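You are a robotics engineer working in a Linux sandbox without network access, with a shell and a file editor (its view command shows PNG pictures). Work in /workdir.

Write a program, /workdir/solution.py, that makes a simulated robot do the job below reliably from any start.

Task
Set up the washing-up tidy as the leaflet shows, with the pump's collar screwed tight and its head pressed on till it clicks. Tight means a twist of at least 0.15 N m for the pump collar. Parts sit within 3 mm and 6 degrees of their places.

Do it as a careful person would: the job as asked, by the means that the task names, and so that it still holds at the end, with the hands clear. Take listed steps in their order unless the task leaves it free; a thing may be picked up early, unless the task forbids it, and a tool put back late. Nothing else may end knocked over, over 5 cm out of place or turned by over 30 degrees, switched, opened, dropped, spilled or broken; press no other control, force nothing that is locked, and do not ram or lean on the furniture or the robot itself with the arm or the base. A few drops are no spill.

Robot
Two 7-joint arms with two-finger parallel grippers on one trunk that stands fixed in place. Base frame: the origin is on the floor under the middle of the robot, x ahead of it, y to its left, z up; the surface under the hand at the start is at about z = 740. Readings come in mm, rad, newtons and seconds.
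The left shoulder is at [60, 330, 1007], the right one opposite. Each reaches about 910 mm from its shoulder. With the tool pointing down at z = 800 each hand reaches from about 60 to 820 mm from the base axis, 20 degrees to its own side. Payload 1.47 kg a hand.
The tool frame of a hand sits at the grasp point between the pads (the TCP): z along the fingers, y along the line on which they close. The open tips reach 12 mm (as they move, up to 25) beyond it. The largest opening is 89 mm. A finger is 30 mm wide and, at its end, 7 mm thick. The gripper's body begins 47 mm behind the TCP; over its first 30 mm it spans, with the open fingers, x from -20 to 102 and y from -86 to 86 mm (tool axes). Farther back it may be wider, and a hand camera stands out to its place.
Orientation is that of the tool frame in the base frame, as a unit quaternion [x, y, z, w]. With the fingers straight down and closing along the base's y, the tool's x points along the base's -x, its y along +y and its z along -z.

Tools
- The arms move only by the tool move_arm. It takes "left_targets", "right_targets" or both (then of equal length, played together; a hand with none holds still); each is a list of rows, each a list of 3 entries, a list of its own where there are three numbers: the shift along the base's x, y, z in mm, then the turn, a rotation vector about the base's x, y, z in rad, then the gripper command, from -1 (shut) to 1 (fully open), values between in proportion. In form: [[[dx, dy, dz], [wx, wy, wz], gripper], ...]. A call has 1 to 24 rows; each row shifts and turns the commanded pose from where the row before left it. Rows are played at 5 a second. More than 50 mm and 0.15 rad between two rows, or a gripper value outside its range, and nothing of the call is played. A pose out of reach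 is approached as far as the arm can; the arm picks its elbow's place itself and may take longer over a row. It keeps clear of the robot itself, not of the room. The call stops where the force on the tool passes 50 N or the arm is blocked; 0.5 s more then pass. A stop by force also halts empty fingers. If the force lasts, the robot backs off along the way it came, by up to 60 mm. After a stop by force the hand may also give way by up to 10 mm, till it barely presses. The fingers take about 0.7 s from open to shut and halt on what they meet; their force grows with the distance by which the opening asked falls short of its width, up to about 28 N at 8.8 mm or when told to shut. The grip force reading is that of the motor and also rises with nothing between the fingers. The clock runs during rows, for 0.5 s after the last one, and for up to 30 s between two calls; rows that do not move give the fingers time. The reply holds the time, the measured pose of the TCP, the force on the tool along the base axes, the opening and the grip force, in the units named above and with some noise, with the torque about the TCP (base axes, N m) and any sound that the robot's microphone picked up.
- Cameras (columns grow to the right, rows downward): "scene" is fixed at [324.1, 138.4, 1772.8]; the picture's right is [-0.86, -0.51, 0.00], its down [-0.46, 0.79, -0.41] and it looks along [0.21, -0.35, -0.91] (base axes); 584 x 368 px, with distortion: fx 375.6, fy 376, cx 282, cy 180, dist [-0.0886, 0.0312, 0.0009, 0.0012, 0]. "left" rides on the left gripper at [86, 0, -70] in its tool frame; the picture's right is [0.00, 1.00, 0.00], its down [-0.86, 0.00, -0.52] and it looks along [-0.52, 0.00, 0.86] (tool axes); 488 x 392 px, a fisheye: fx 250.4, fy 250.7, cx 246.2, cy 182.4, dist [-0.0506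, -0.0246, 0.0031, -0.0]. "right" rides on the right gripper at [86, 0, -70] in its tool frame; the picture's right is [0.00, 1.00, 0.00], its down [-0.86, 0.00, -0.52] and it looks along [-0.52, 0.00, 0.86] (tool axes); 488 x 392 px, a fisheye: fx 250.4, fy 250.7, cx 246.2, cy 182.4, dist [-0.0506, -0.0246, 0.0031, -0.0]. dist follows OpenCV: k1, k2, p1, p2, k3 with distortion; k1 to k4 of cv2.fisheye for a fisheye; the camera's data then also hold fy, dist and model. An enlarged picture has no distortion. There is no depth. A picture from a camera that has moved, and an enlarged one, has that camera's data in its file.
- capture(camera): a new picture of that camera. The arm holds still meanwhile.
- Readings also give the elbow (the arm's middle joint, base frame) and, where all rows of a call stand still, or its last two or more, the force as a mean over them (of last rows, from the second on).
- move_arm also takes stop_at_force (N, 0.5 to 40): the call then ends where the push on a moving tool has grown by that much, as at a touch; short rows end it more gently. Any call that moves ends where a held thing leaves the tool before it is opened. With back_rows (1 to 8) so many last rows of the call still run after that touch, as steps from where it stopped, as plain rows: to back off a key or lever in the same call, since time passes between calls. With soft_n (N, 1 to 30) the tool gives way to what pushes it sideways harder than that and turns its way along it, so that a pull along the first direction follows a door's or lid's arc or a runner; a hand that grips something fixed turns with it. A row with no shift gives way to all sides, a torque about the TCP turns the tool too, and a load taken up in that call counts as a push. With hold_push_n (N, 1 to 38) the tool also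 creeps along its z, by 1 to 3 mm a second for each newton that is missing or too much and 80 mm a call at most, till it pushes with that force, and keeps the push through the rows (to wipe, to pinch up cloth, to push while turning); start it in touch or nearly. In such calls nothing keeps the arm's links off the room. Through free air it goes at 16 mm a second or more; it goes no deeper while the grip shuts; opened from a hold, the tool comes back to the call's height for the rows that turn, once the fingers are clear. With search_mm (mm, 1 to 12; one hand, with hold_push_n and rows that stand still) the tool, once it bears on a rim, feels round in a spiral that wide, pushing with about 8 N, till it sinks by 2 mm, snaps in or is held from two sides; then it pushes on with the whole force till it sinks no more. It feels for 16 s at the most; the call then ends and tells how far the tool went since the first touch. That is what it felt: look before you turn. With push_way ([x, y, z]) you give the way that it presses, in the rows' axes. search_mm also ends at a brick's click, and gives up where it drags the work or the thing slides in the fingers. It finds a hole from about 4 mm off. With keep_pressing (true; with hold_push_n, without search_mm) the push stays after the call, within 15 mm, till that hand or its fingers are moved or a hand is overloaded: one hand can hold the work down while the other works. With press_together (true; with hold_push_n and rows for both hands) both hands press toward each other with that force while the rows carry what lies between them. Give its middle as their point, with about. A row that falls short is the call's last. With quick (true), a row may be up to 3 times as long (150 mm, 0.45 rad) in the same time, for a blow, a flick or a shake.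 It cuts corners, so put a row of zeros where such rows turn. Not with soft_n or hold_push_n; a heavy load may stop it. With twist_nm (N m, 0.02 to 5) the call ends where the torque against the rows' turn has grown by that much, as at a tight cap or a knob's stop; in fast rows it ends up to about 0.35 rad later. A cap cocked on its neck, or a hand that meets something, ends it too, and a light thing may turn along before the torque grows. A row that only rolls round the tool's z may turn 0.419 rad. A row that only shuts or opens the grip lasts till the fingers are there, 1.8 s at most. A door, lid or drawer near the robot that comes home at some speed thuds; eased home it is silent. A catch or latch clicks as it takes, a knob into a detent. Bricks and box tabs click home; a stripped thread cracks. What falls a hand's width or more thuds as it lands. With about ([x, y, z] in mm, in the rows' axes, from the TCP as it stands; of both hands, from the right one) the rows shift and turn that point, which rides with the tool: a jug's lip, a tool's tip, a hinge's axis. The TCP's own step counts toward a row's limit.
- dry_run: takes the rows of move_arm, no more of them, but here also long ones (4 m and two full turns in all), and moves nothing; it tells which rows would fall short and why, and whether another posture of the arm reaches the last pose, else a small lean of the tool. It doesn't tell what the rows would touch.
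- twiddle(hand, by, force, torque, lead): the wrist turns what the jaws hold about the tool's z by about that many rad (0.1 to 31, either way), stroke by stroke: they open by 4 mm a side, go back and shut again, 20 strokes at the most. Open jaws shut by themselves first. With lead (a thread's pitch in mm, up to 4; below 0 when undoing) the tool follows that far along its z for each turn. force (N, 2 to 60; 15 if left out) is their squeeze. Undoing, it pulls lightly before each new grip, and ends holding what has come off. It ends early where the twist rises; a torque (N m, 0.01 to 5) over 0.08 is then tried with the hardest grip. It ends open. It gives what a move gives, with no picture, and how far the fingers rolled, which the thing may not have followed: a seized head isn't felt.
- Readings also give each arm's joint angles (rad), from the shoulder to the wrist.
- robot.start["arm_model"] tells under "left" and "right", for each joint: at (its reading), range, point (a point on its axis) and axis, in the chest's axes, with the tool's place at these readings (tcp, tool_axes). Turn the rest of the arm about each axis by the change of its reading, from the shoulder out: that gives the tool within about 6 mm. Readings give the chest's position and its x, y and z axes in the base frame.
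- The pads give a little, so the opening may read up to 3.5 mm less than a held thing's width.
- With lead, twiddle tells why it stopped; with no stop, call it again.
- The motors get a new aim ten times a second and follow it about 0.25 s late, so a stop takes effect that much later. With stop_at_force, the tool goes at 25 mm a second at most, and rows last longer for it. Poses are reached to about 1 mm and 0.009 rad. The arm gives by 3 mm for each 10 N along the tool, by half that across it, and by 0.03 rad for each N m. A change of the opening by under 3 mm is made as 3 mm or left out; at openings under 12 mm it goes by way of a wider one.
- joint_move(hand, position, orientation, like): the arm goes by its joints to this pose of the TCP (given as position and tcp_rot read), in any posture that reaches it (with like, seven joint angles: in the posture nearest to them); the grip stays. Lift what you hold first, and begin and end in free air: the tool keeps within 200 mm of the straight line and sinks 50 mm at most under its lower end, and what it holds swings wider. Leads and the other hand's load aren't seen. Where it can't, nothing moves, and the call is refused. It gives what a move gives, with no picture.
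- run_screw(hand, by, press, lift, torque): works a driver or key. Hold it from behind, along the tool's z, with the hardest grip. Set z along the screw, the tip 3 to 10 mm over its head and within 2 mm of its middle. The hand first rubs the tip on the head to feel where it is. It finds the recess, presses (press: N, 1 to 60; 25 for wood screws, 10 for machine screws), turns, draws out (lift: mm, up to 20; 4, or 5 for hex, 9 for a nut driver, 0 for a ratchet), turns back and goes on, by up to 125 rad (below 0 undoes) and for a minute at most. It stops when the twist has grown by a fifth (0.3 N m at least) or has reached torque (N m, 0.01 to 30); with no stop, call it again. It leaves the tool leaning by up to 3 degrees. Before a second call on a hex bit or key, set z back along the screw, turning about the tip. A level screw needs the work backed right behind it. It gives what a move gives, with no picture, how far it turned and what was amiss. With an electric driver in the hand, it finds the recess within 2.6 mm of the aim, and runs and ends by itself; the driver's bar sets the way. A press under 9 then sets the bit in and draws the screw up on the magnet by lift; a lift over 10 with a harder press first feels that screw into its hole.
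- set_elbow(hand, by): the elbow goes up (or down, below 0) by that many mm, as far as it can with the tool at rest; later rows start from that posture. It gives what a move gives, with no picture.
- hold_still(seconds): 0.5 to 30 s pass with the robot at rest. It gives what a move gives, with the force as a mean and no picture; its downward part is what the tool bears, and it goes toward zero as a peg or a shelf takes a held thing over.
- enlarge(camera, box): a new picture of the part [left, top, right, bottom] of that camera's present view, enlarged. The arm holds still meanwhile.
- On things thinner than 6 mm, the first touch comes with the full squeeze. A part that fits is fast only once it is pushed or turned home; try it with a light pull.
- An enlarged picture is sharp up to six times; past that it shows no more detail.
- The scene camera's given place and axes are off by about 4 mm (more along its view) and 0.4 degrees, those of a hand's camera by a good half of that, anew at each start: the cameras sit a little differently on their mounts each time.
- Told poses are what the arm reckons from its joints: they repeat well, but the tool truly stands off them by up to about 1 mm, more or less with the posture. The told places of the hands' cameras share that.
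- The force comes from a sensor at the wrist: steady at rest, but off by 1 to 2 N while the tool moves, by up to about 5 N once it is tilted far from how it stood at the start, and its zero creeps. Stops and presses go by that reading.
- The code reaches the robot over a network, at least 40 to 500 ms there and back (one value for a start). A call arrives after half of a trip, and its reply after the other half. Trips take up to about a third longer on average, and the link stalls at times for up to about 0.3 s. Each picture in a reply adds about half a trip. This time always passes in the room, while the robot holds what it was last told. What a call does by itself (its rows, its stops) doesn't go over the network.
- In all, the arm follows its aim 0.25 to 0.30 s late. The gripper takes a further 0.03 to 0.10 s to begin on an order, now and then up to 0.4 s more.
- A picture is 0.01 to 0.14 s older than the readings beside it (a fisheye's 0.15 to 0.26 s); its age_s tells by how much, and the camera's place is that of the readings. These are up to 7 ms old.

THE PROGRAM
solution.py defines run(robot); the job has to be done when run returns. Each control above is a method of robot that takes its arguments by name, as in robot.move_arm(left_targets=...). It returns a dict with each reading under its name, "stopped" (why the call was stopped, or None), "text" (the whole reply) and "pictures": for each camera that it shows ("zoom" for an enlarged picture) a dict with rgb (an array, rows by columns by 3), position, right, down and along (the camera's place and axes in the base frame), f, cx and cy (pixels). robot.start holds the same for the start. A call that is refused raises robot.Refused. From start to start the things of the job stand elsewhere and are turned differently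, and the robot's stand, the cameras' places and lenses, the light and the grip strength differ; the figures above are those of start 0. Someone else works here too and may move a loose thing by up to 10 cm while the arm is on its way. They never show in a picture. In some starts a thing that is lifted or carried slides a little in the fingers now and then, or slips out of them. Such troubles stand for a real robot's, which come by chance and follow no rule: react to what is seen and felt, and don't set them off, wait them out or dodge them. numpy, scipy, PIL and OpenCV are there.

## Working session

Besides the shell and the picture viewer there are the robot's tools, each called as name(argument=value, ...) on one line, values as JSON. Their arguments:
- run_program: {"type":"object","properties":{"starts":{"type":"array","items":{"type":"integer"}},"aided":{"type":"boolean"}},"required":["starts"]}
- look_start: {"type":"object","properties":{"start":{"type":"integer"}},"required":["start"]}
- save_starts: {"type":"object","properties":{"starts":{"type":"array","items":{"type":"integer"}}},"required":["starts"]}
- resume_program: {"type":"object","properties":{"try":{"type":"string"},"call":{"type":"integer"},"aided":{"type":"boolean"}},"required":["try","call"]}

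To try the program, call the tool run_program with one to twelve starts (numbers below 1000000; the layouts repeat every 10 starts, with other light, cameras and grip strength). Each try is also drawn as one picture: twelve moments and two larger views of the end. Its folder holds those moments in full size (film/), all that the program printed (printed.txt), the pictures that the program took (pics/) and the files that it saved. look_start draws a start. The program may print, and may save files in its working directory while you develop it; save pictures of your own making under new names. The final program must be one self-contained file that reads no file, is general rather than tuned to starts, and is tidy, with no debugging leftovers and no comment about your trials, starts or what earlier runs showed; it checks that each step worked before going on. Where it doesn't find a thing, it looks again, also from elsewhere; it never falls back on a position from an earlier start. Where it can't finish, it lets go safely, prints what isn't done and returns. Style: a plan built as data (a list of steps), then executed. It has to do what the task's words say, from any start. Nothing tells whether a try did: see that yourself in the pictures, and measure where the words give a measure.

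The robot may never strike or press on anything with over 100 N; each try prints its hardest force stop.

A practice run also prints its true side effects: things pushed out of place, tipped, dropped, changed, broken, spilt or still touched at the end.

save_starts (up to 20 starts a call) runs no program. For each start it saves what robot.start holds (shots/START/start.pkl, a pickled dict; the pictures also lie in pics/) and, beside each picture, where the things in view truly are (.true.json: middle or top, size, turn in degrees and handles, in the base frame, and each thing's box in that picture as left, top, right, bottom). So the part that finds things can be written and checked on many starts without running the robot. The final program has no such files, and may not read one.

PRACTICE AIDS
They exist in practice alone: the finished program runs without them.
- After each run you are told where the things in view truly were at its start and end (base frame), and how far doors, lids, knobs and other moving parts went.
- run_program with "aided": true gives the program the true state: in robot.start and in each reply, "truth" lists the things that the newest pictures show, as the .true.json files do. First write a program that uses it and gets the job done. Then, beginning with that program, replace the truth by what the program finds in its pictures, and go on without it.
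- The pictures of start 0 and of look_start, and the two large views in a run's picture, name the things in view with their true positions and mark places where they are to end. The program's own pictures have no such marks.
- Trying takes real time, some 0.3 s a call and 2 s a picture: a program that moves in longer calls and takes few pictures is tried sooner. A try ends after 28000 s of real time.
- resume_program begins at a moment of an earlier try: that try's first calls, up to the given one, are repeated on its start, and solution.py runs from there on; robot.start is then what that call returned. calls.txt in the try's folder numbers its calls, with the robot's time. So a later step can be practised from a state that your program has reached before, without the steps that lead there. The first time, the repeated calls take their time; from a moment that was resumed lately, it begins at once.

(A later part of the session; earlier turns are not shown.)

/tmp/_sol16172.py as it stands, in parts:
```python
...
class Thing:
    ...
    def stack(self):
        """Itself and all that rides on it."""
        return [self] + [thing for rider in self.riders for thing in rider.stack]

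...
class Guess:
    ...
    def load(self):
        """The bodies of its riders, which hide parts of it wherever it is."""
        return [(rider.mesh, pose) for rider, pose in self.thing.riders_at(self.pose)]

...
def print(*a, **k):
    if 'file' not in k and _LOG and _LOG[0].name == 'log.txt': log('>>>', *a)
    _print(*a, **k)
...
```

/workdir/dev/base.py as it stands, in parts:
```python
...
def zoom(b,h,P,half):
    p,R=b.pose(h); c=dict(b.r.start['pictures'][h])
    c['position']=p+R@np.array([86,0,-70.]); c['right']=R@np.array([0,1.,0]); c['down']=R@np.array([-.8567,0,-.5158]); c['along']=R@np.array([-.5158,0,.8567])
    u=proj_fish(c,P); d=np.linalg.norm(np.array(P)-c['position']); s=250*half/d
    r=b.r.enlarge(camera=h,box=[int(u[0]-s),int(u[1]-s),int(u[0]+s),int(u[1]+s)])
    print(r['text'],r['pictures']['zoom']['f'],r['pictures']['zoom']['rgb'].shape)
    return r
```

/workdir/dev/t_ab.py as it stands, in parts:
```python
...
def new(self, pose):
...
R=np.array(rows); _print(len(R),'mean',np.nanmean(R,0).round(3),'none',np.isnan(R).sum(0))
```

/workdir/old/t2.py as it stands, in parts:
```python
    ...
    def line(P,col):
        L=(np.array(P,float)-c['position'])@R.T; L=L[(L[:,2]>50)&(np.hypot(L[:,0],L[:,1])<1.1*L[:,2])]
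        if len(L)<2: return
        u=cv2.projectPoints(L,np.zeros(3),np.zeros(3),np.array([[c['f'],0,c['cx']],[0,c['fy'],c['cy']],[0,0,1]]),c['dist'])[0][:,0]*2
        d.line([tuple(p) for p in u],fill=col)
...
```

View /workdir/pics/m205.png

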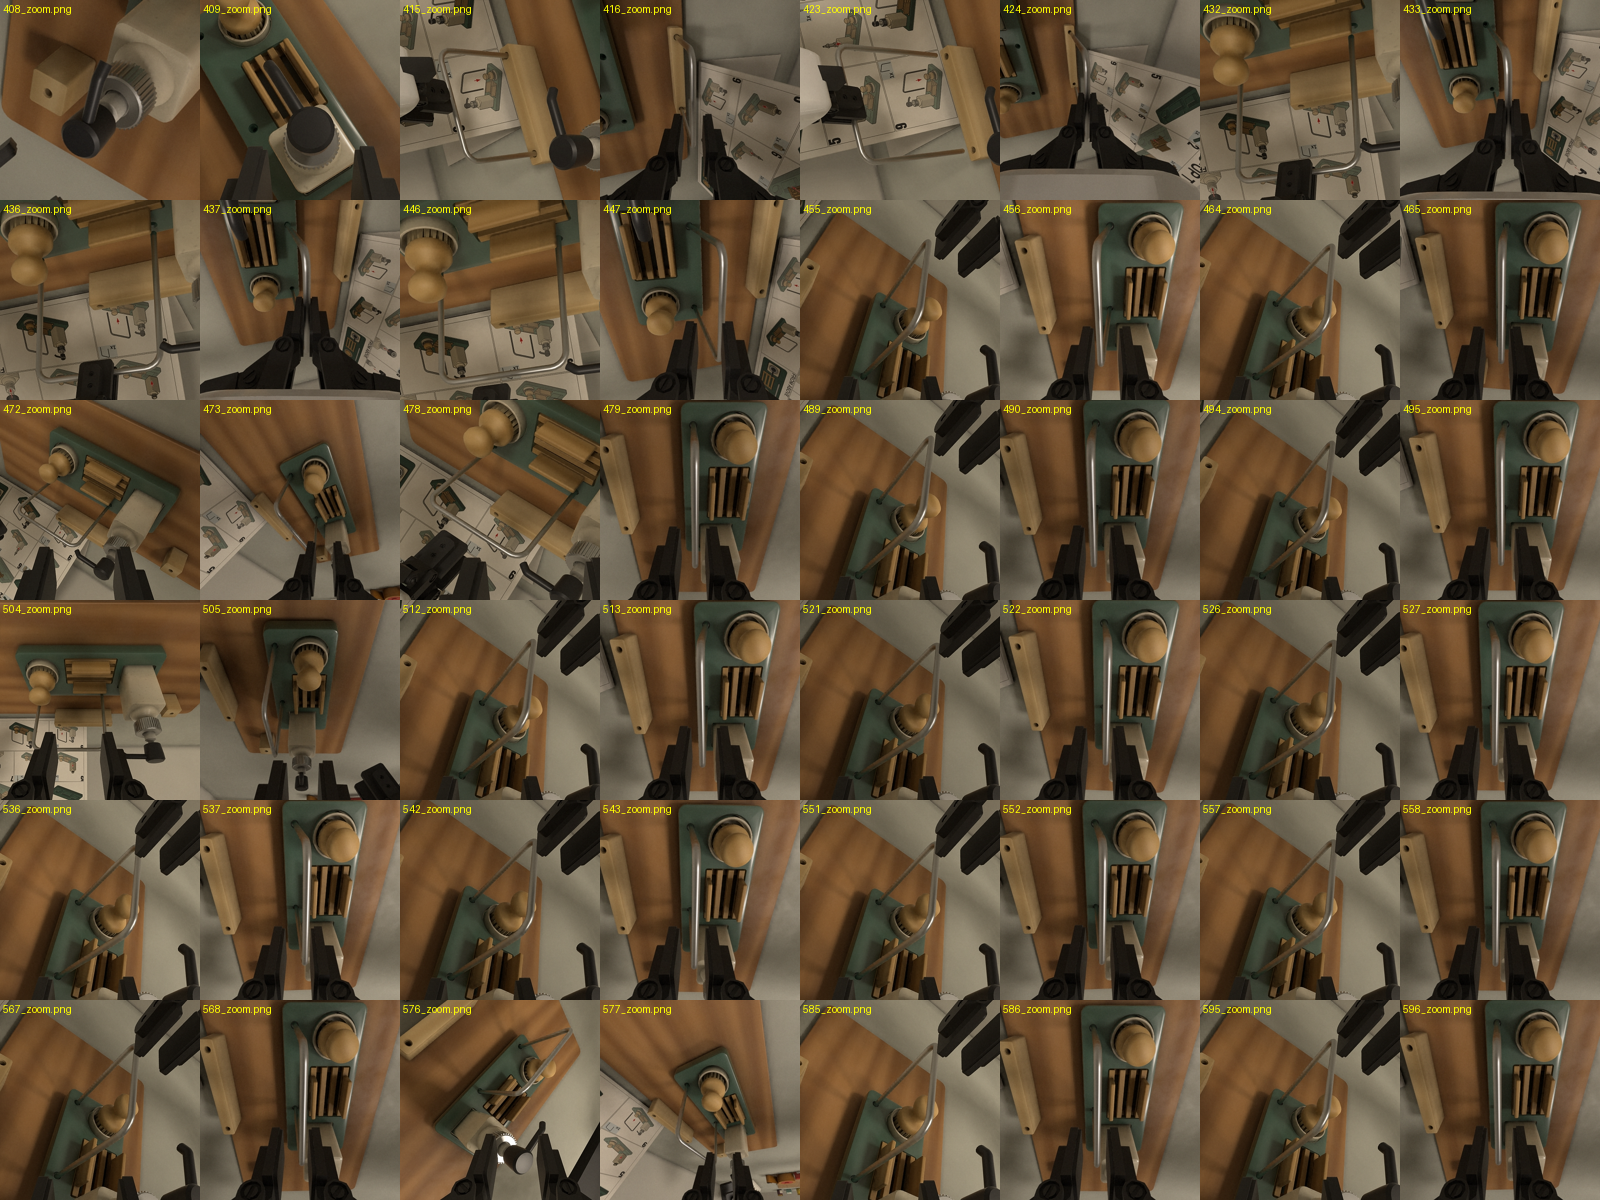

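```bash
cd /workdir && cat src/f_room.py
```

```text
# ---------------------------------------------------------------- keeping clear, and choosing paths and grips

FAR = 40.0                                  # gaps wider than this are all alike
BERTH = 30.0                                # the gap that an arm on its way keeps where it can
BENCH_FRONT = 270.0                         # nothing stands nearer to the robot than this
HOVER = 9.0                                 # a part is lined up this high over the rim of its seat
FUNNEL = np.array([(0, 0, 20, 20), (0, 0, 55, 45), (0, 0, 130, 80)])    # balls that fill the space a hand needs over a part
LEAVE = 4.0                                 # a part may be let go this high over the board
DETOUR = 6.0                                # the cost of setting a part down to take it anew
STRETCH = 880.0                             # a part that lies farther from the shoulders may have to be raked in
BLADES = [pose_of((0, 0, 135.5)), *pose_of((60, 0, 50), ON_END) @ spins(2)]     # where the rail rakes, with z pointing out


class Room:
    """What an arm has to keep clear of: the bench, its walls, the things on it and the other arm."""

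    def __init__(self, things, other_arm, floor, walls):
        self.floor, self.walls = floor, walls
        self.points = np.vstack([carry(thing.pose, thing.skin) for thing in things] + [np.zeros((1, 3))])
        self.top = self.points[:, 2].max()
        self.tree, self.coarse_tree = (cKDTree(self.points[::step], 32, False, balanced_tree=False) for step in (1, 6))
        self.other_arm = other_arm[other_arm[:, 3] > 5]
        self.other_tree = cKDTree(self.other_arm[:, :3])

    def clearance(self, balls, enough=12):
        """The narrowest gap that each set of balls leaves; small balls that leave `enough` count as far from the things."""
        centres, radii = balls[..., :3], balls[..., 3]
        x, y, z = np.moveaxis(centres, -1, 0)
        to_walls = np.minimum(self.walls[0] - x, y - self.walls[1])
        gaps = np.minimum(np.minimum(z - np.where(x > BENCH_FRONT, self.floor, TABLE), to_walls) - radii, FAR)
        for radius in np.unique(radii[:1]):
            low = (radii == radius) & (z < self.top + radius + FAR)
            tree, reach = (self.coarse_tree, FAR) if radius > 12 else (self.tree, enough)
            gaps[low] = np.minimum(gaps[low], tree.query(centres[low], eps=0.05, distance_upper_bound=radius + reach)[0] - radius)
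        big = radii > 5
        gaps[big] = np.minimum(gaps[big], self.to_other_arm(balls[big]) - 15)
        return gaps.min(axis=-1)

    def to_other_arm(self, balls):
        apart, nearest = self.other_tree.query(balls[..., :3])
        return apart - self.other_arm[nearest, 3] - balls[..., 3]

    def in_sight(self, eyes, points):
        """For each eye, the share of the points that it sees."""
        rays = eyes[:, None] - points
        steps = points[:, None] + unit(rays)[:, :, None] * np.arange(10, 200, 6)[:, None]
        blocked = (self.tree.query(steps, distance_upper_bound=4)[0] < 4).any(axis=2)
        return 1 - (blocked | [screened(eye, points, self.other_arm) for eye in eyes]).mean(axis=1)

    def lets_slide(self, thing, shift):
        """Whether the thing can be drawn that way without running into another."""
        gaps = self.clearance(moved_balls(shifted(thing.pose, np.linspace(0, shift, 14) + 7 * Z), thing.balls))
        return gaps.min() > min(gaps[0], 2) - 1.5

    def rise(self, thing, pose):
        """How far the thing has to be lifted to come free of its neighbours."""
        heights = np.arange(25, 150, 10)
        gaps = self.clearance(moved_balls(shifted(pose, np.outer(heights, Z)), thing.balls))
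        return heights[np.argmax(np.minimum(gaps, 8) - heights / 40)]


def strides(a, b):
    """How far apart postures are, in steps of about 2 cm of the arm's sweep."""
    return np.abs(a - b) @ [36, 36, 24, 24, 14, 14, 7]


def waypoints(arm, ends, count):
    """Postures through which a route may lead: drawn back from its ends, or strewn between them and the parked one."""
    seeds = ends.repeat(count, axis=0)
    tools = backed(arm.tools(seeds), CHANCE.uniform(-10, 80, len(seeds)))
    drawn, valid = arm.solve(shifted(tools, CHANCE.normal(60 * Z, (25, 25, 40), (len(seeds), 3))), seeds)
    strewn = CHANCE.dirichlet((0.6, 0.6, 0.6), 4 * count) @ [*ends, np.append(PARKED[:6], ends[:, 6].mean())]
    strewn = np.clip(strewn + CHANCE.normal(0, (0.2, 0.25, 0, 0.2, 0.3, 0.25, 0.3), strewn.shape), LOWEST, HIGHEST)
    return np.vstack([drawn[valid], strewn[strain(strewn) < 4]])


def find_route(arm, room, goal, count=14):
    """Postures that lead the arm to `goal` through free air, or None; more waypoints are drawn where a few don't do."""
    ends = np.array([arm.joints, goal])
    end_gaps = room.clearance(arm.balls(ends), BERTH)

    def crowding(postures):
        """For each posture, the cost of passing there; near the ends it need not be much freer than they are."""
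        gaps, far = room.clearance(arm.balls(postures), BERTH), strides(postures[:, None], ends)
        wanted, least = (np.minimum((end_gaps + gain * far).min(axis=1), most) for gain, most in ((4, BERTH), (0.8, 14)))
        return np.where(gaps < np.maximum(least - 3, min(1, end_gaps[0] - 1)), np.inf, np.maximum(wanted - gaps, 0) ** 2 / 100)

    if crowding(np.linspace(*ends, int(strides(*ends)) + 3)).sum() < 1:
        return [goal]
    stops = waypoints(arm, ends, count)
    stops = np.vstack([ends, stops[crowding(stops) < 0.3]])
    lengths, tight = strides(stops[:, None], stops), np.maximum(BERTH - room.clearance(arm.balls(stops), BERTH), 0)
    costs, walked, route = 1 + lengths / 60 * (1 + (tight[:, None] + tight) / 4), set(), None
    for _ in range(5 * count):
        before, path = dijkstra(costs, indices=1, return_predecessors=True)[1], [0]
        while path[-1] != 1 and before[0] >= 0:
            path.append(before[path[-1]])
        legs = [leg for leg in itertools.pairwise(path) if leg not in walked]
        for a, b in legs:
            costs[a, b] = costs[b, a] = costs[a, b] + crowding(np.linspace(stops[a], stops[b], int(lengths[a, b]) + 3)).sum()
        walked.update(legs)
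        total = sum(costs[leg] for leg in itertools.pairwise(path))
        if 0 < total < (route[0] if route else np.inf):
            route = total, list(stops[path[1:]])
        if not legs:
            break
    return route[1] if route else find_route(arm, room, goal, 3 * count) if count < 40 and end_gaps[1] > 1 else None


def short_legs(arm, start, end, bow=6.0):
    """Postures from `start` on to `end`, between which no part of the arm or its load goes farther than `bow` off a straight line."""
    first, middle, last = arm.balls(np.linspace(start, end, 3))[..., :3]
    return np.linspace(start, end, int(np.sqrt(length(middle - (first + last) / 2).max() / bow)) + 2)[1:]


def over_bench(tools, widths):
    """Which of these tool poses point down or level, and keep the hand off the bench."""
    able = tools[:, 2, 2] < 0.1
    for width in np.unique(widths):
        which, balls = able & (widths == width), hand_balls(round(width))
        able[which] = (tools[which, 2, :3] @ balls[:, :3].T - balls[:, 3]).min(axis=1) + tools[which, 2, 3] > TABLE + 1
    return able


def rate_grips(arm, room, poses, grips, rise):
    """The cost of reaching in to each grip at each pose and of rising from there; inf where it can't be done."""
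    tools = poses @ grips['tool']
    costs, able = np.full(len(tools), np.inf), over_bench(tools, grips['width'])
    for width in np.unique(grips['width'][able]):
        wide, shut, live = hand_balls(gap_for(width)), hand_balls(round(width)), able & (grips['width'] == width)
        at, away, above = tools[live], withdrawn(tools[live], grips['stand_off'][live]), shifted(tools[live], rise * Z)
        joints, valid = arm.solve(at)
        ends = [arm.solve(end, joints) for end in (away, above)]
        for end_joints, end_valid in ends:
            valid &= end_valid & (np.abs(end_joints - joints).max(axis=1) < 0.9)
        gaps = np.where(valid, FAR, -FAR)
        sweeps = [(wide, at), (shut, at), (wide, (2 * at + away) / 3), (wide, (at + 2 * away) / 3), (wide, away),
                  (shut, (2 * at + above) / 3), (shut, (at + 2 * above) / 3), (shut, above)]
        for balls, stations in sweeps:
            free = gaps > 0.8
            gaps[free] = np.minimum(gaps[free], room.clearance(moved_balls(stations[free], balls)))
        for posture in (joints, ends[0][0]) if (gaps > 0.8).any() else ():
            free = gaps > 0.8
            gaps[free] = np.minimum(gaps[free], room.clearance(arm.limb_balls(posture[free])))
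        awkward = np.max([strain(posture) for posture in (joints, ends[0][0], ends[1][0])], axis=0)
        lean = angle_between(at[:, :3, 2], -Z) / (35 * DEG)
        costs[live] = np.where(gaps > 0.8, lean ** 2 + awkward + (np.maximum(7 - gaps, 0) / 3.5) ** 2, np.inf)
    return costs


def best_turns(arm, room, poses, sides, grips, rise):
    """For each pose and grip: the least cost over a thing's equal sides, and the pose, so turned, that has it."""
    variants = np.broadcast_to(np.array(poses)[:, None, None] @ spins(sides), (len(poses), len(grips), sides, 4, 4))
    each = np.broadcast_to(grips[None, :, None], variants.shape[:3])
    costs = rate_grips(arm, room, variants.reshape(-1, 4, 4), each.ravel(), rise).reshape(variants.shape[:3])
    return costs.min(axis=2), np.take_along_axis(variants, costs.argmin(axis=2)[..., None, None, None], axis=2)[:, :, 0]


def rate_pose(pose, sides, rise, arm, room, grips):
    """For each grip: the cost of taking or leaving a thing in a pose, and that pose, turned so that the grip suits."""
    (costs,), (poses,) = best_turns(arm, room, [pose], sides, grips, rise)
    return costs, poses


def rate_seating(seat, arm, room, grips):
    costs, ends = rate_pose(seat.pose, seat.part.sides, seat.depth + HOVER + 15, arm, room, grips)
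    lean = angle_between(grips['tool'][:, :3, 2], -Z) / (35 * DEG)
    return costs + seat.from_above * lean ** 2 + seat.push * np.maximum(grips['flaw'] - 2, 0), ends


def stopovers(room, thing, board):
    """For each way of resting that is nearly as upright as the thing is now, or more so: poses just over free spots of the board."""
    spots = carry(board.pose, [(x, y, 10 + LEAVE) for x in range(-230, 231, 20) for y in range(-90, 91, 20)])
    taken = room.points[room.points[:, 2] > spots[0, 2], :2]
    freedom = np.minimum(cKDTree(taken).query(spots[:, :2])[0], 110) - length(spots - thing.middle) / 20
    best = spots[np.argmax(freedom)]
    second = spots[np.argmax(np.where(length(spots - best) > 200, freedom, -np.inf))]
    for rest in [rest for rest in thing.rests if thing.pose[2, 2] - 0.75 < rest[2, 2] < thing.pose[2, 2] + 1.5] or thing.rests:
        turns = spins(8 if abs(rest[2, 2]) < 0.9 else max(8 // thing.sides, 1)) @ turned(0.3 * thing.stopovers * Z)
        yield np.concatenate([pose_of(spot) @ turns @ rest for spot in (best, second)])


@dataclass
class Move:
    """How to take a thing and where to put it."""
    cost: float = np.inf
    arm: Arm = None
    grip: np.void = None
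    start: np.ndarray = None    # the thing's pose now, turned so that the grip suits
    end: np.ndarray = None      # its pose after the move; for a rake, its poses at both ends of the stroke
    kind: str = None            # 'seat', 'set down', 'drag' or 'rake'


def ways_to_take(rooms, thing, grips, sides):
    """For each arm that can take the thing, or holds it: its room, its grips, their costs and the poses that suit them."""
    holder = next((arm for arm in rooms if arm.held is thing), None)
    if holder:
        grip = thing.grip(inv(holder.hold), holder.grip['width'], holder.grip['flaw'])
        yield holder, rooms[holder], grip, np.zeros(1), thing.pose[None]
        return
    for arm, room in rooms.items():
        costs, starts = rate_pose(thing.pose, sides, room.rise(thing, thing.pose), arm, room, grips)
        elsewhere = length(arm.tool[:3, 3] - thing.middle) > thing.mesh.radius + 80
        costs = costs + grips['flaw'] + thing.doubt(grips) + 0.5 * elsewhere
        best = np.argsort(costs)[:np.isfinite(costs).sum()]
        if len(best):
            yield arm, room, grips[best], costs[best], starts[best]


def better_move(best, takes, rate, extra, kind):
    """The cheapest of `best` and the moves that begin with one of the takes and end as `rate` tells, at an extra cost."""
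    for arm, room, grips, costs, starts in takes:
        for first in range(0, len(grips), 30):
            if extra + costs[first] < best.cost:
                ends = zip(*rate(arm, room, grips[first:first + 30]))
                moves = [Move(extra + costs[i] + more, arm, grips[i], starts[i], end, kind) for i, (more, end) in enumerate(ends, first)]
                best = min([best] + moves, key=attrgetter('cost'))
    return best


def onward_costs(rooms, seat, places):
    """For places with one way of resting: the cost of seating the part from there; a guess where that takes a further stopover."""
    thing, onward, places = seat.part, 55 + 20 * (1 - places[:, 2, 2]), shifted(places, -(LEAVE + 1) * Z)
    grips = thing.grips[over_bench(places[0] @ thing.grips['tool'], thing.grips['width'])]
    grips = grips[np.argsort(grips['flaw'] + 3 * grips['tool'][:, 2, 2])[:max(400 // thing.sides, 24)]]
    for arm, room in rooms.items():
        costs = rate_seating(seat, arm, room, grips)[0] + grips['flaw']
        best = np.argsort(costs)[:24]
        onward = np.minimum(onward, (best_turns(arm, room, places, thing.sides, grips[best], 25)[0] + costs[best]).min(axis=1))
    return onward


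def plan_move(rooms, seat, board, direct=True):
    """The best move of a part to its seat, if it may go there directly, or else to a stopover from where it gets there."""
    thing = seat.part
    takes = list(ways_to_take(rooms, thing, thing.grips, thing.sides))
    best = better_move(Move(), takes, partial(rate_seating, seat), 0, 'seat') if direct else Move()
    if takes and best.cost > DETOUR + 4:
        options = [option for places in stopovers(takes[0][1], thing, board) for option in zip(onward_costs(rooms, seat, places), places)]
        for onward, place in sorted(options, key=itemgetter(0)):
            best = better_move(best, takes, partial(rate_pose, place, thing.sides, 25), DETOUR + onward, 'set down')
    return best


def rate_dragging(thing, shift, arm, room, grips):
    costs = [rate_grips(arm, room, shifted(thing.pose, share * shift), grips, 25) for share in (1 / 3, 2 / 3, 1)]
    return np.max(costs, axis=0), [shifted(thing.pose, shift)] * len(grips)


def touches(thing, count=1500):
    """Tool poses, drawn by chance, in which the shut finger tips rest on a thing's top; the nearer its middle, the better."""
    skin = carry(thing.pose, thing.skin)
    flaws = 0.6 * length(skin - skin.mean(axis=0)) - skin[:, 2]
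    spots = CHANCE.choice(np.flatnonzero(flaws < flaws.min() + 10), count)
    leans, rolls = CHANCE.normal(0, 30 * DEG, (count, 3)) * (1, 1, 0), CHANCE.uniform(0, 2 * np.pi, (count, 1)) * Z
    tools = pose_of(skin[spots]) @ turned(leans) @ turned(rolls) @ turned(np.pi * X)
    tools = inv(thing.pose) @ tools @ pose_of(np.clip(10 * tools[:, 2, :3], -1, 1) * (14, 6, tip_length(0)))
    return np.concatenate([thing.grip(tool, 0, flaw) for tool, flaw in zip(tools, (flaws[spots] - flaws.min()) / 2)
                           if thing.gap_to(tool, 0) > -2.5])


def plan_drag(rooms, thing):
    """The best way to draw a thing out of a tight spot, with the shut finger tips pressed on its top."""
    takes, room, best = list(ways_to_take(rooms, thing, touches(thing), 1)), next(iter(rooms.values())), Move()
    top = np.append(thing.middle[:2], carry(thing.pose, thing.feet)[:, 2].max())
    shifts = np.vstack([np.multiply(reach, fan(X, Z, 16)) for reach in (30, 60, 100)])
    crowding = sum(FAR - room.clearance(moved_balls(pose_of(top + shifts), ball[None])) for ball in FUNNEL) / 4
    for cost, shift in sorted(zip(crowding + length(shifts) / 40, shifts), key=itemgetter(0)):
        if room.lets_slide(thing, shift):
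            best = better_move(best, takes, partial(rate_dragging, thing, shift), cost, 'drag')
    return best


def strokes(room, rail, part, shoulders):
    """Strokes that draw a part toward a shoulder, with the rail sloping down behind it: a cost and the rail's first and last pose."""
    feet, middle = carry(part.pose, part.feet), part.middle
    for way, pull in itertools.product(fan(X, Z, 18), (80, 130)):
        left = length(middle - (pull - 14) * way - shoulders).min()
        if left < length(middle - shoulders).min() - 35 and room.lets_slide(part, -pull * way):
            across, behind = np.cross(Z, way), middle + (((feet - middle) @ way).max() + 14) * way
            for blade, slope, aside in itertools.product(BLADES, (15, 30, 45), (-15, 15)):
                axes = rot(slope * DEG * across) @ np.column_stack([across, Z, way])
                first = pose_of(np.append((behind + aside * across)[:2], feet[:, 2].min() + 9), axes) @ inv(blade)
                sweep = shifted(first, np.vstack([np.linspace(45 * Z, 0, 4), np.linspace(0, -pull * way, 12)]))
                gap = room.clearance(moved_balls(sweep, rail.balls)).min()
                if gap > 2:
                    yield max(left - STRETCH, 0) / 10, sweep[[3, -1]]


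def rate_stroke(ends, arm, room, grips):
    """For each grip: the cost of a stroke with the rail, and its poses at both ends, turned so that the grip suits."""
    costs, firsts = rate_pose(ends[0], 2, 45, arm, room, grips)
    lasts, able = shifted(firsts, (ends[1] - ends[0])[:3, 3]), np.isfinite(costs)
    for poses in ((firsts + lasts) / 2, lasts) if able.any() else ():
        costs[able] = np.maximum(costs[able], rate_grips(arm, room, poses[able], grips[able], 45))
    return costs, np.stack([firsts, lasts], axis=1)


def plan_rake(rooms, rail, part):
    """The best way to take the rail and rake a part that lies far off nearer with it."""
    shoulders, best = np.array([arm.pivots[0] for arm in rooms]), Move()
    if length(part.middle - shoulders).min() > STRETCH:
        takes = list(ways_to_take(rooms, rail, rail.grips, rail.sides))
        for cost, ends in sorted(strokes(next(iter(rooms.values())), rail, part, shoulders), key=itemgetter(0)):
            best = better_move(best, takes, partial(rate_stroke, ends), cost, 'rake')
    return best


def plan_view(arm, room, screens, points, unlike, distances, steepness):
    """Postures, the best first, from which the arm's camera sees the points well, from another side than the eyes in `unlike`."""
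    middle = points.mean(axis=0)
    ways = np.array([rot(turn * Z) @ rot(-slope * DEG * Y) @ X for slope in (28, 42, 56, 70, 82) for turn in np.arange(16) * np.pi / 8])
    eyes = np.vstack([middle + distance * ways for distance in distances])
    aims = unit(middle - eyes)
    level = unit(np.cross(aims, Z))
    cameras = pose_of(eyes, np.stack([level, np.cross(aims, level), aims], axis=2))[:, None] @ spins(8) @ turned(-10 * DEG * X)
    joints, valid = arm.solve(cameras.reshape(-1, 4, 4) @ inv(CAMERA))
    joints, eyes, valid = np.vstack([joints, arm.joints]), np.vstack([eyes, (arm.tool @ CAMERA)[:3, 3]]), np.append(valid, True)
    merits = 8 * (1 - screens.in_sight(eyes, points)) + length(eyes - middle) / 200 + (unit(eyes - middle)[:, 2] - steepness) ** 2 * 12
    thinness = np.linalg.inv(np.cov(points.T) + 4 * np.eye(3))
    face_on = np.sqrt((unit(eyes - middle) @ thinness * unit(eyes - middle)).sum(axis=1) / np.linalg.eigvalsh(thinness)[-1])
    merits += (np.maximum(0.45 - face_on, 0) / 0.15) ** 2
    for eye in unlike:
        merits += (np.maximum(60 * DEG - angle_between(eyes - middle, eye - middle), 0) / (22 * DEG)) ** 2
    seen = carry(inv(arm.tool @ CAMERA), points)
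    valid[-1] = (angle_between(seen, unit((0, -0.3, 1))) < 30 * DEG).all()
    costs = np.append(merits[:-1].repeat(8) + 0.8, merits[-1]) + strain(joints) + np.abs(joints - arm.joints).max(axis=1) / 4
    best = [i for i in np.argsort(np.where(valid, costs, np.inf))[:150] if valid[i]]
    balls = arm.balls(joints[best])
    costs = (costs[best] + (np.maximum(FAR - room.clearance(balls), 0) / 6) ** 2
             + (np.maximum(120 - room.to_other_arm(balls).min(axis=1), 0) / 40) ** 2)
    return [joints[best[i]] for i in np.argsort(costs)[:4] if costs[i] < 30]
```

```bash
cd /workdir && cat src/c_things.py
```

```text
# ---------------------------------------------------------------- the things

ROUND = 24          # a round thing counts as having this many equal sides
UPRIGHT, UPSIDE_DOWN = np.eye(3), rot(np.pi * X)
ON_SIDE, ON_END = rot(90 * DEG * X), rot(90 * DEG * Y)
FACING = (-135 * DEG, -45 * DEG)    # the headings at which a thing has its front toward the robot
GRIP = np.dtype([('tool', float, (4, 4)), ('width', float), ('flaw', float), ('stand_off', float)])


@dataclass
class Pinch:
    """A place where the pads may close on a thing, from any side."""
    centre: tuple
    axes: list          # the lines on which they may close
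    width: float
    depth: float        # how far the tips reach past the centre
    flaw: float = 0.0   # how much worse it holds than the best pinch
    aside: float = 0.0  # how far off the pads' middle the centre lies, either way


def fan(axis, about, count=ROUND):
    """Directions all round `about`, beginning with `axis`."""
    return list(rot(np.outer(np.arange(count) * 2 * np.pi / count, about)) @ axis)


class Thing:
    """A shape with its colour, its ways of resting and of being held, and its pose once that is known.

    The colour is given relative to the bench's.
    """

    def __init__(self, name, pieces, colour, sides=1, rests=(UPRIGHT,), pinches=(), bears=True, wiry=False, headings=(-np.pi, np.pi)):
        self.name, self.mesh, self.colour = name, Mesh(*pieces), np.array(colour, float)
        self.sides, self.pinches = sides, pinches
        self.bears = bears          # whether other things can lie on it
        self.wiry = wiry            # whether any straight edge may pass for it in a single picture
        self.headings = headings    # between which it may be turned
        self.top = self.mesh.points[:, 2].max() * Z
        self.rests = [self.resting(axes) for axes in rests]
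        self.skin = self.mesh.scatter(int(self.mesh.areas.sum() / (4 if pinches else 9)))[0]
        self.tree = cKDTree(self.skin)
        self.balls = np.column_stack([self.mesh.scatter(120)[0], np.full(120, 3.0)])
        outermost = np.unique((self.mesh.points @ spread_ways(60).T).argmax(axis=0))
        self.feet = np.vstack([self.mesh.points[outermost], self.balls[::5, :3]])
        self.pose = None
        self.last = None        # where it was when it was lost from sight
        self.riders = set()     # the things that are seated on it
        self.stopovers = 0      # how often it has been set down on its way
        self.misses = []        # the grips that have failed on it

    @property
    def middle(self):
        return carry(self.pose, self.mesh.middle)

    @property
    def stack(self):
        """Itself and all that rides on it."""
        return [self] + [thing for rider in self.riders for thing in rider.stack]

    @property
    def latest(self):
        """Its pose, or the last one known."""
        return self.last if self.pose is None else self.pose

    def lose(self):
        self.last, self.pose = self.latest, None

    def riders_at(self, pose):
        """All that rides on it, each with the pose that it has when the thing is in `pose`."""
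        return [(rider, self.turned_like(pose, self.latest) @ inv(self.latest) @ rider.pose)
                for rider in self.stack[1:] if rider.pose is not None]

    def move_to(self, pose):
        """Takes a newly measured pose; its riders go along."""
        for rider, carried in self.riders_at(pose):
            rider.pose = carried
        self.pose = pose if self.latest is None else self.turned_like(pose, self.latest)

    def turned_like(self, pose, model):
        """Of the poses in which it looks the same as in `pose`, the one nearest to `model`."""
        (xx, xy), (yx, yy) = (inv(pose) @ model)[:2, :2]
        off = np.arctan2(yx - xy, xx + yy)
        return pose @ turned((off if self.sides == ROUND else off - wrapped(off, 2 * np.pi / self.sides)) * Z)

    def apart(self, one, other):
        """How far its surface in one pose lies, on average, from its surface in the other."""
        return self.tree.query(carry(inv(other) @ one, self.balls[:, :3]))[0].mean()

    def resting(self, axes):
        """The pose, turned like this, in which it touches z = 0 with its middle over the origin."""
        x, y, _ = axes @ self.mesh.middle
        return pose_of((-x, -y, -(self.mesh.points @ axes[2]).min()), axes)

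    def grip(self, tool, width, flaw=0.0):
        stand_off = tip_length(width) - carry(inv(tool), self.mesh.points)[:, 2].min() + 20
        return np.array([(tool, width, flaw, stand_off)], GRIP)

    def doubt(self, grips):
        """An extra cost for those grips that are like one that has failed."""
        alike = [np.abs(grips['tool'] - miss['tool'])[:, :3, :3].max(axis=(1, 2)) < 0.3 for miss in self.misses]
        return 3 * sum(alike, np.zeros(len(grips)))

    def gap_to(self, tool, opening):
        """The narrowest gap between it and a hand with this pose in its own frame."""
        balls = moved_balls(tool, hand_balls(opening))
        return (self.tree.query(balls[:, :3], distance_upper_bound=30)[0] - balls[:, 3]).min()

    @cached_property
    def grips(self):
        """All tool poses, in its own frame, at which the open fingers clear it and nothing but the shut pads touches it."""
        grips = []
        for pinch in self.pinches:
            for closing, aside in itertools.product(pinch.axes, {pinch.aside, -pinch.aside}):
                for way in fan(unit(np.cross(closing, Y if abs(closing[1]) < 0.5 else X)), closing, 48):
                    tool = pose_of(pinch.centre, np.column_stack([np.cross(closing, way), closing, way]))
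                    tool = tool @ pose_of((aside, 0, pinch.depth - tip_length(pinch.width)))
                    if self.gap_to(tool, round(pinch.width)) > -0.9 and self.gap_to(tool, gap_for(pinch.width)) > 1.8:
                        grips.append(self.grip(tool, pinch.width, pinch.flaw))
        return np.concatenate(grips)


def tray_shape():
    outer = [ring(120 - i, 52 - i, 10 - i, z) for i, z in ((0, 0), (0, 22.5), (0.45, 23.55), (1.5, 24))]
    pockets = [[ring(half_x + i, half_y + i, corner + i, z, at, steps) for i, z in ((0.8, 24), (0, 20), (0, 9))]
               for at, half_x, half_y, corner, steps in (((-82, 0), 27.3, 27.3, 2.8, 2), ((0, -13), 42.1, 28.3, 2.8, 2),
                                                         ((82, -13), 28.1, 28.1, 28.1, 10))]
    holes = [[ring(r, r, r, z, (x, 37)) for r, z in ((4.7, 24), (3.65, 20), (3.65, 9))] for x in (-25, 95)]
    return ([loft(outer, (True, False)), plate(outer[-1], [hollow[0] for hollow in pockets + holes])]
            + [loft(hollow, (False, True)) for hollow in pockets + holes])


def board_shape():
    return [loft([ring(280, 135, 15, z) for z in (0, 10)]),
            block((-200, 50, 10), (-170, 80, 54)), block((-62, 108, 10), (82, 128, 54))]


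def leaflet_shape():
    """The leaning sheet and, as thin panels, the frames of its pictures."""
    panels = [(a, b, low, high) for low, high in ((98, 185), (185, 270)) for a, b in ((-199, -100), (-100, 0), (0, 99), (99, 199))]
    panels += [(-199, -100, 9, 98), (-100, 49, 9, 98), (55, 192, 17, 78)]
    pieces = [block((-210, 0, 0), (210, 3, 297))]
    pieces += [block((a + 0.1, -0.3, low + 0.1), (b - 0.1, 0.1, high - 0.1)) for a, b, low, high in panels]
    return [(points @ rot(28.5 * DEG * X), faces) for points, faces in pieces]


def cradle_shape():
    return ([block((x - 5, -27, 0), (x + 5, 27, 8)) for x in (-36, 36)]
            + [block((-40.99, y - 4, 8), (40.99, y + 4, 15.5)) for y in (-23, -7.67, 7.67, 23)]
            + [block((-30, y - 2.9, 15.5), (30, y + 2.9, 41.4)) for y in (-23, 23)])


def flask_shape():
    body = [ring(26 - i, 26 - i, 7 - i, z) for i, z in ((2.6, 0), (0.8, 0.8), (0, 2.6), (0, 88.4), (0.8, 90.2), (2.6, 91))]
    neck = [(21.7, 90.5), (19.1, 96.2), (12.1, 100.8), (13.4, 105), (13.4, 118.8), (12.4, 119.9), (10.7, 119.9), (10.7, 91.5)]
    return [loft(body), lathe(neck)]


def collar_shape():
    profile = [(15, 0), (17.6, 0), (17.6, 16.5), (15.7, 18), (8.6, 18), (8.6, 15.2), (15, 15.2), (15, 0)]
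    return [loft([ring(r, r, r, z, steps=10) for r, z in profile], (False, False))]


def rail_shape():
    bend = [(46 + 14 * np.cos(a), 121.5 + 14 * np.sin(a)) for a in np.linspace(0, np.pi / 2, 6)]
    half = [(60, 0), (60, 119.5)] + bend + [(44, 135.5)]
    return [tube(half + [(-x, z) for x, z in half[::-1]], 3)]


def make_things():
    brush = [(20.1, 0), (19.6, 26.5), (20.7, 26.5), (21.1, 30), (20.8, 35), (17.3, 39.7), (11, 41.7), (10.6, 49),
             (15.3, 56), (17, 62), (16.2, 67), (12.3, 70.4), (6, 71.7)]
    barrel = [(2.9, 0), (2.9, 65.5), (8.4, 73.6), (8.4, 105), (13, 105), (13, 107.5), (7.45, 107.5), (7.45, 120.6),
              (4, 123), (4, 137.9), (2.9, 139)]
    dish = [(26, 0), (27, 1), (27, 25), (26, 26), (24.7, 26), (23.7, 25), (23.7, 5)]
    head = [lathe([(4, 12), (4, 0), (10.8, 0), (12, 19.4), (10, 22)]), tube([(9, 16), (37.8, 15.5), (45.1, 11)], 3.3)]
    spout_down = rot(12.5 * DEG * Y)
    return SimpleNamespace(
        tray=Thing('tray', tray_shape(), (0.42, 0.53, 0.49)),
        board=Thing('board', board_shape(), (0.83, 0.63, 0.45), headings=FACING),
        leaflet=Thing('leaflet', leaflet_shape(), (1.24, 1.24, 1.26), bears=False, headings=FACING),
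        cradle=Thing('sponge cradle', cradle_shape(), (0.75, 0.59, 0.4), 2, (UPRIGHT, ON_SIDE, ON_END, UPSIDE_DOWN),
                     [Pinch((0, 0, 32), [Y], 52, 11), Pinch((0, 0, 35), [Y], 52, 6, 0.5),
                      Pinch((0, 0, 14), [Y], 54, 8, 1), Pinch((0, 20, 25), [Z, -Z], 34, 8, 2)]),
        dish=Thing('brush dish', [lathe(dish, 12)], (0.8, 0.75, 0.68), ROUND, (UPRIGHT, ON_END, UPSIDE_DOWN),
                   [Pinch((0, 0, 22), [Y], 54, 3.5, 0.5), Pinch((0, 0, 13), [Y], 54, 7), Pinch((0, 19, 13), [Z, -Z], 26, 10, 2),
                    Pinch((0, 22.7, 22), [Y, -Y], 8.7, 3.5, 1.5)]),
        brush=Thing('palm brush', [lathe(brush)], (0.94, 0.79, 0.56), ROUND, (UPRIGHT, ON_END),
                    [Pinch((0, 0, 32), [Y], 42, 7), Pinch((0, 0, 62), [Y], 34, 10, 1)]),
        flask=Thing('flask', flask_shape(), (1.12, 1.07, 1.0), 4, (UPRIGHT, ON_END),
                    [Pinch((0, 0, 80), [Y], 52, 12), Pinch((0, 0, 65), [Y], 52, 12)]),
        barrel=Thing('pump barrel', [lathe(barrel, 8)], (0.92, 0.89, 0.87), ROUND, (rot(84.5 * DEG * Y),),
                     [Pinch((0, 0, 115), [Y], 15, 5), Pinch((0, 0, 125), [Y], 15, 10, 1), Pinch((0, 0, 87), [Y], 17, 6, 2)]),
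        collar=Thing('pump collar', collar_shape(), (0.64, 0.64, 0.62), ROUND, (UPRIGHT, ON_END, UPSIDE_DOWN),
                     [Pinch((0, 0, 10), [Y], 35.5, 6), Pinch((0, 0, 14), [Y], 35.5, 4, 0.7), Pinch((0, 0, 4), [Y], 35.5, 4, 0.7),
                      Pinch((0, 12, 9), [Z, -Z], 18, 8, 2)]),
        head=Thing('pump head', head, (0.29, 0.28, 0.27), 1, (UPRIGHT, spout_down @ ON_SIDE, spout_down @ ON_SIDE.T, ON_END.T, UPSIDE_DOWN),
                   [Pinch((0, 0, 13), fan(Y, Z), 23.5, 8), Pinch((0, 0, 17), fan(Y, Z), 23.5, 5, 0.7),
                    Pinch((0, 0, 5.5), fan(Y, Z), 22, 6, 2, 12), Pinch((0, 0, 7), [Y, -Y], 22.5, 4, 2),
                    Pinch((0, 0, 11), [Z, -Z], 22, 6, 2.5), Pinch((17.5, 0, 13), [X, -X], 59, 7, 4),
                    *(Pinch((29, 0, 15.7), fan(Y, X), 6.6, depth, flaw) for depth, flaw in ((10, 5), (7, 6), (4, 8)))]),
        rail=Thing('cloth rail', rail_shape(), (0.75, 0.7, 0.65), 2, (ON_SIDE,),
                   [Pinch((0, 0, 135.5), fan(Y, X), 6, 9), Pinch((0, 0, 135.5), [Z, -Z], 6, 1.5, 3),
                    Pinch((60, 0, 95), fan(Y, Z), 6, 6, 3), Pinch((60, 0, 95), [X, -X], 6, 1.5, 4),
                    Pinch((60, 0, 55), fan(Y, Z, 8), 6, 6, 4), Pinch((60, 0, 20), fan(Y, Z, 8), 6, 6, 5)], wiry=True))


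@dataclass
class Seat:
    """Where a part belongs: at a point of another thing, upright and in line with a frame."""
    part: Thing
    base: Thing
    at: tuple
    frame: Thing
    depth: float                # how far the part sinks in
    entered: float = 5.0        # how far short of its place it is safely in
    leeway: float = 5.0         # how far aside it may seem to sit; more than its place allows where that guides it
    loose: float = 0.0          # how much higher it sits before it is screwed or pressed home
    push: float = 0.0           # with how many newtons the hand that brings it may press it on
    from_above: float = 0.0     # how much it matters that this hand comes from above
    hides_base: bool = False    # whether too little of the base shows under it to be measured
    slack: tuple = np.inf       # by how many degrees it may stay turned about its x, y and z, where its place lets it turn

    @property
    def pose(self):
        return pose_of(carry(self.base.pose, self.at), rot(heading(self.frame.pose[:3, 0]) * Z))

    @property
    def nearest(self):
        """The seated pose that asks the least turn of the part."""
        return self.part.turned_like(self.pose, self.part.pose)

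    @property
    def miss(self):
        """The shift and turn that would seat the part."""
        return twist_between(self.part.pose, self.nearest, np.zeros(3))

    @property
    def holds(self):
        """Whether the part sits here; one that is fastened later may still be loose."""
        miss = twist_between(self.part.pose, self.nearest, self.part.mesh.middle)
        return (length(miss[:2]) < self.leeway and -self.loose - 4.5 < miss[2] < 4.5
                and length(miss[3:5]) < (12 if self.loose else 5.5) * DEG)

    @property
    def askew(self):
        """The turn that sets the seated part straight, its lean being judged by its top; none where it is straight enough."""
        off = inv(self.nearest) @ self.part.pose
        turn = turn_onto(carry(off, self.part.top), Z) - heading(off[:3, 0]) * Z
        return np.hstack([np.zeros(3), self.nearest[:3, :3] @ np.where(np.abs(turn) > np.multiply(self.slack, DEG), turn, 0)])

    @property
    def likely_poses(self):
        """Poses in which the part may have come to rest here."""
        heights = np.outer(np.arange(0, self.loose + 1, 2.5), Z)
        return (shifted(self.pose, heights)[:, None] @ spins(ROUND)[:ROUND // self.part.sides]).reshape(-1, 4, 4)


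def make_seats(things):
    """The parts' places in the tidy, as the leaflet shows them, and the holders in which two of them come."""
    tray, board = things.tray, things.board
    return SimpleNamespace(
        cradle=Seat(things.cradle, tray, (0, -13, 9), tray, depth=15),
        dish=Seat(things.dish, tray, (82, -13, 9), tray, depth=15),
        brush=Seat(things.brush, tray, (82, -13, 14), tray, depth=21, leeway=2.4),
        flask=Seat(things.flask, tray, (-82, 0, 9), tray, depth=15),
        barrel=Seat(things.barrel, things.flask, (0, 0, 15), tray, depth=105),
        collar=Seat(things.collar, things.barrel, (0, 0, 93), tray, depth=46, entered=11, leeway=4, loose=8, from_above=2),
        head=Seat(things.head, things.barrel, (0, 0, 129), tray, depth=10, entered=6.5, leeway=7, loose=8, push=22, from_above=4,
                  hides_base=True, slack=(np.inf, np.inf, 3.5)),
        rail=Seat(things.rail, tray, (35, 37, 9), tray, depth=15, leeway=8, from_above=4, slack=(1.0, 2.5, np.inf)),
        barrel_holder=Seat(things.barrel, board, (-185, 65, 14), board, depth=40),
        rail_holder=Seat(things.rail, board, (10, 118, 14), board, depth=40))
```

```bash
cd /workdir && for f in runs/0[3-6]*/printed.txt; do s=$(grep -h "slipped out" $f | sed 's/.*: the //; s/ slipped.*//' | tr '\n' ','); if [ -n "$s" ]; then echo "$(dirname $f | sed 's/runs.//') $s $(grep -c 'Not done' $f)"; fi; done; ls -d runs/0[3-6]* | wc -l
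```

```text
032_start44 cloth rail, 0
036_start100 palm brush, 0
052_start119 flask, 0
054_start135 flask, 0
060_start153 pump collar, 0
061_start163 cloth rail, 0
062_start174 brush dish, 0
062_start179 pump collar, 0
063_start183 flask, 0
065_start214 pump collar, 1
065_start218 sponge cradle, 0
144
```

```bash
cd /workdir && cat dev/hooks.py | head -150; ls dev
```

```text
# ======================================================== development only
import pickle, time, re, os, traceback
from PIL import Image
np.set_printoptions(suppress=True, linewidth=200, precision=2)
SHOWN, MERITS, NOTED, LAST = [], {}, [], {}
_LOG = []
def log(*a):
    if not _LOG: _LOG.append(open('log.txt', 'w') if not os.getcwd().rstrip('/') == '/workdir' else __import__('sys').stdout)
    print(*a, file=_LOG[0], flush=True)
_print = print
def print(*a, **k):
    if 'file' not in k and _LOG and _LOG[0].name == 'log.txt': log('>>>', *a)
    _print(*a, **k)
def describe(m):
    a, b = m.start @ m.grip['tool'], m.end @ m.grip['tool']
    f = lambda t: 'tilt %.0f az %.0f cam %.0f' % (angle_between(t[:3, 2], -Z) / DEG, heading(t[:3, 2]) / DEG, heading(t[:3, 0]) / DEG)
    return '%s cost %.1f w %.0f flaw %.1f %s | %s -> %s at %s up %s' % (m.arm.hand, m.cost, m.grip['width'], m.grip['flaw'], m.kind, f(a), f(b), np.round(m.end[:3, 3]), np.round(m.end[:3, 2], 1))
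def overlay(v, mesh, pose, others):
    im = np.clip(v.rgb * 1.3, 0, 255).astype('u1').copy()
    for u in v.project(carry(pose, v.outline(mesh, pose, 300, others)[0]))[0]:
        cv2.circle(im, (int(round(u[0])), int(round(u[1]))), 1, (255, 0, 255), -1)
    up = -v.pose[2, :2]
    k = int(round(np.arctan2(up[0], up[1]) / (np.pi / 2))) % 4
    return np.ascontiguousarray(np.rot90(im, -k))
def note(search, g):
    NOTED.append('t%.0f s%.2f C%.2f g%.0f c%.2f' % (angle_between(g.pose[:3, 2], Z) / DEG, g.score, g.closure, g.gain, search.rate(g.pose[None], 2.0)[1][0]))
def show(g, views, others, bad=False):
    n = len(SHOWN); SHOWN.append(g.thing.name)
    log('   [%d]%s %s mid %s tilt %.1f yaw %.1f score %.2f C %.2f %s share %s moved %.1f' % (n, ' BAD' * bool(bad), g.thing.name, np.round(g.middle, 1), angle_between(g.pose[:3, 2], Z) / DEG, heading(g.pose[:3, 0]) / DEG, g.score, g.closure, g.scores, g.shares,
        length(g.middle - g.thing.middle) if g.thing.pose is not None else -1), '{%s}' % ' | '.join(NOTED) if len(NOTED) > 1 or (bad and NOTED) else '')
    NOTED.clear()
    if views and _LOG[0].name == 'log.txt':
        os.makedirs('fits', exist_ok=True)
        Image.fromarray(np.hstack([cv2.resize(overlay(v, *g.body, others), (488, 488)) for v in views[:6]])).save('fits/%03d.jpg' % n, quality=88)
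        pickle.dump(dict(name=g.thing.name, pose=g.pose, views=[v.raw for v in views], poses={k: t.pose for k, t in vars(LAST['rig'].things).items()}, mounts={a.hand: a.mount for a in LAST['rig'].arms}, whites={a.hand: a.white for a in LAST['rig'].arms}), open('fits/%03d.pkl' % n, 'wb'))
_V0 = View.__init__
def _vinit(s, p, a, b):
    _V0(s, p, a, b); s.raw = dict(hand=a.hand, pic={k: v for k, v in p.items() if k != 'rgb'}, png=cv2.imencode('.png', p['rgb'])[1], balls=b.astype('f4'))
View.__init__ = _vinit
NAMES = {'tidy tray': 'tray', 'tidy parts board': 'board', 'sponge cradle': 'cradle', 'brush dish': 'dish', 'palm brush': 'brush', 'square flask': 'flask', 'pump barrel': 'barrel', 'pump collar': 'collar', 'pump head': 'head', 'cloth rail': 'rail'}
def watch_reply(rig, control, arguments, reply):
    LAST['t'] = reply.get('t'); LAST['rig'] = rig
    heard = reply['text'].partition('heard:')[2].split('\n')[0]
    stop = reply['stopped'] or ''
    if heard or (stop and not ('as much as was asked' in stop and arguments.get('stop_at_force', 0) <= 4)) or control == 'twiddle' or 'search_mm' in arguments:
        extra = [l for l in reply['text'].split('\n') if re.match('fingers|strokes|search|felt', l)]
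        log('   ! call %d t %.0f' % (rig.robot.n, reply['t']), control, arguments.get('stop_at_force', ''), stop[:150], 'HEARD' * bool(heard), heard, *extra)
        if 'search_mm' in arguments: log(reply['text'].split('\n')[-3:])
class Counted:
    def __init__(s, robot): s.r, s.n, s.start, s.Refused = robot, 0, {**RESUME['start'], 'pictures': RESUME['lens']} if RESUME else robot.start, robot.Refused
    def __getattr__(s, name):
        f = getattr(s.r, name)
        def g(**k):
            r = f(**k); s.n += 1
            return r
        return g
RESUME = None
def skip_step(rig, k, step):
    if RESUME and k < RESUME['step']: return True
    st = {'poses': {n: t.pose for n, t in vars(rig.things).items()}, 'lasts': {n: t.last for n, t in vars(rig.things).items()}, 'riders': {n: [r.name for r in t.riders] for n, t in vars(rig.things).items()},
          'mounts': [a.mount for a in rig.arms], 'whites': [a.white for a in rig.arms], 'orders': [a.order for a in rig.arms], 'joints': [a.joints for a in rig.arms], 'call': rig.robot.n, 'step': k,
          'start': {n: v for n, v in rig.robot.start.items() if n != 'pictures'}, 'lens': {a.hand: {**a.lens, 'rgb': np.zeros(a.lens['rgb'].shape[:2] + (0,))} for a in rig.arms}}
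    pickle.dump(st, open('state%d.pkl' % k, 'wb')); log('STEP', k, step.title, 'call', rig.robot.n, 't', LAST.get('t'), 'cpu %.0f' % time.process_time())
def restore(robot, st):
    robot.start = {**st['start'], 'pictures': st['lens']}; robot.n = st['call']
    rig = Rig(robot); by = {t.name: t for t in vars(rig.things).values()}
    for n, p in st['poses'].items():
        t = getattr(rig.things, n); t.pose, t.last, t.riders = p, st['lasts'][n], {by[r] for r in st['riders'][n]}
    for a, m, o, w, j in zip(rig.arms, st['mounts'], st['orders'], st['whites'], st['joints']): a.mount, a.order, a.white, a.joints = m, o, w, j; a.tool = a.tools(j[None])[0]
    rig.floor = TABLE; LAST['rig'] = rig
    return rig
def maybe_resumed(rig):
    log('start')
    if not RESUME: return rig
    rig = restore(rig.robot, RESUME); rig.call('hold_still', seconds=0.5)
    return rig
def meddle(at, seat, attempt): return at
def verdict(rig): log('END call', rig.robot.n, 't', LAST.get('t'), 'cpu %.0f' % time.process_time())
base.py
brief.sh
build.py
ed.py
hooks.py
lint.py
load.py
measure.py
mont.py
offline.py
poses.pkl
rect.py
shapes.py
sheet.py
sim.py
t_ab.py
t_brush.py
t_colour.py
t_cover.py
t_edge.py
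t_far.py
t_feat.py
t_hold.py
t_insp.py
t_leg.py
t_leg2.py
t_load.py
t_moved.py
t_over.py
t_plan.py
t_prof.py
t_rail2.py
t_rake.py
t_refit.py
t_route.py
t_route2.py
t_search.py
t_see.py
t_see2.py
t_seq.py
t_twin.py
t_way.py
t_why.py
x1.py
x2.py
x3.py
x_aside.py
x_drop.py
x_hr.py
x_path.py
x_press.py
x_swing.py
x_tray.py
x_way.py
```

```bash
cd /workdir && cat > dev/t_wall.py <<'E'
import json, glob, numpy as np, sys
from PIL import Image, ImageDraw
run = sys.argv[1]; tx = float(sys.argv[2]); ty = float(sys.argv[3])
fs = sorted(glob.glob(run + '/pics/*zoom.png'), key=lambda f: int(f.split('/')[-1].split('_')[0]))
target = np.array([tx, ty, 750.])
out = []
for f in fs:
    c = json.load(open(f[:-3] + 'json')); R = np.array([c['right'], c['down'], c['along']]); p = np.array(c['position'])
    def pr(x):
        l = (np.array(x, float) - p) @ R.T
        return np.stack([c['f'] * l[..., 0] / l[..., 2] + c['cx'], c['f'] * l[..., 1] / l[..., 2] + c['cy']], -1), l[..., 2]
    u, d = pr(target); im = Image.open(f).convert('RGB')
    if d > 0 and 25 < u[0] < im.width - 25 and 25 < u[1] < im.height - 25 and int(f.split('/')[-1].split('_')[0]) > int(sys.argv[4]):
        out.append((c['f'] / d, f, u, [pr([(x, ty - 70, 740), (x, ty + 70, 740)])[0] for x in (980, 1000, 1020)]))
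out.sort(key=lambda o: -o[0]); print(len(out))
W = 400; M = Image.new('RGB', (3 * W, 2 * W))
for i, (s, f, u, lines) in enumerate(out[:24:4]):
    h = 60 * s; im = Image.open(f).convert('RGB').transform((W, W), Image.EXTENT, (u[0] - h + .5, u[1] - h + .5, u[0] + h + .5, u[1] + h + .5), Image.BICUBIC)
    im = im.point(lambda v: min(255, int(v * 1.6))); dr = ImageDraw.Draw(im)
    for l, col in zip(lines, ('red', 'lime', 'blue')): dr.line([tuple(q) for q in (l - u + h) * W / (2 * h)], fill=col)
    dr.text((3, 3), f.split('/')[-1] + ' %.2f' % s, fill='yellow'); M.paste(im, (i % 3 * W, i // 3 * W))
M.save('pics/wall.png')
E
python3 dev/t_wall.py runs/065_start214 984 436 345
```

```text
31
```

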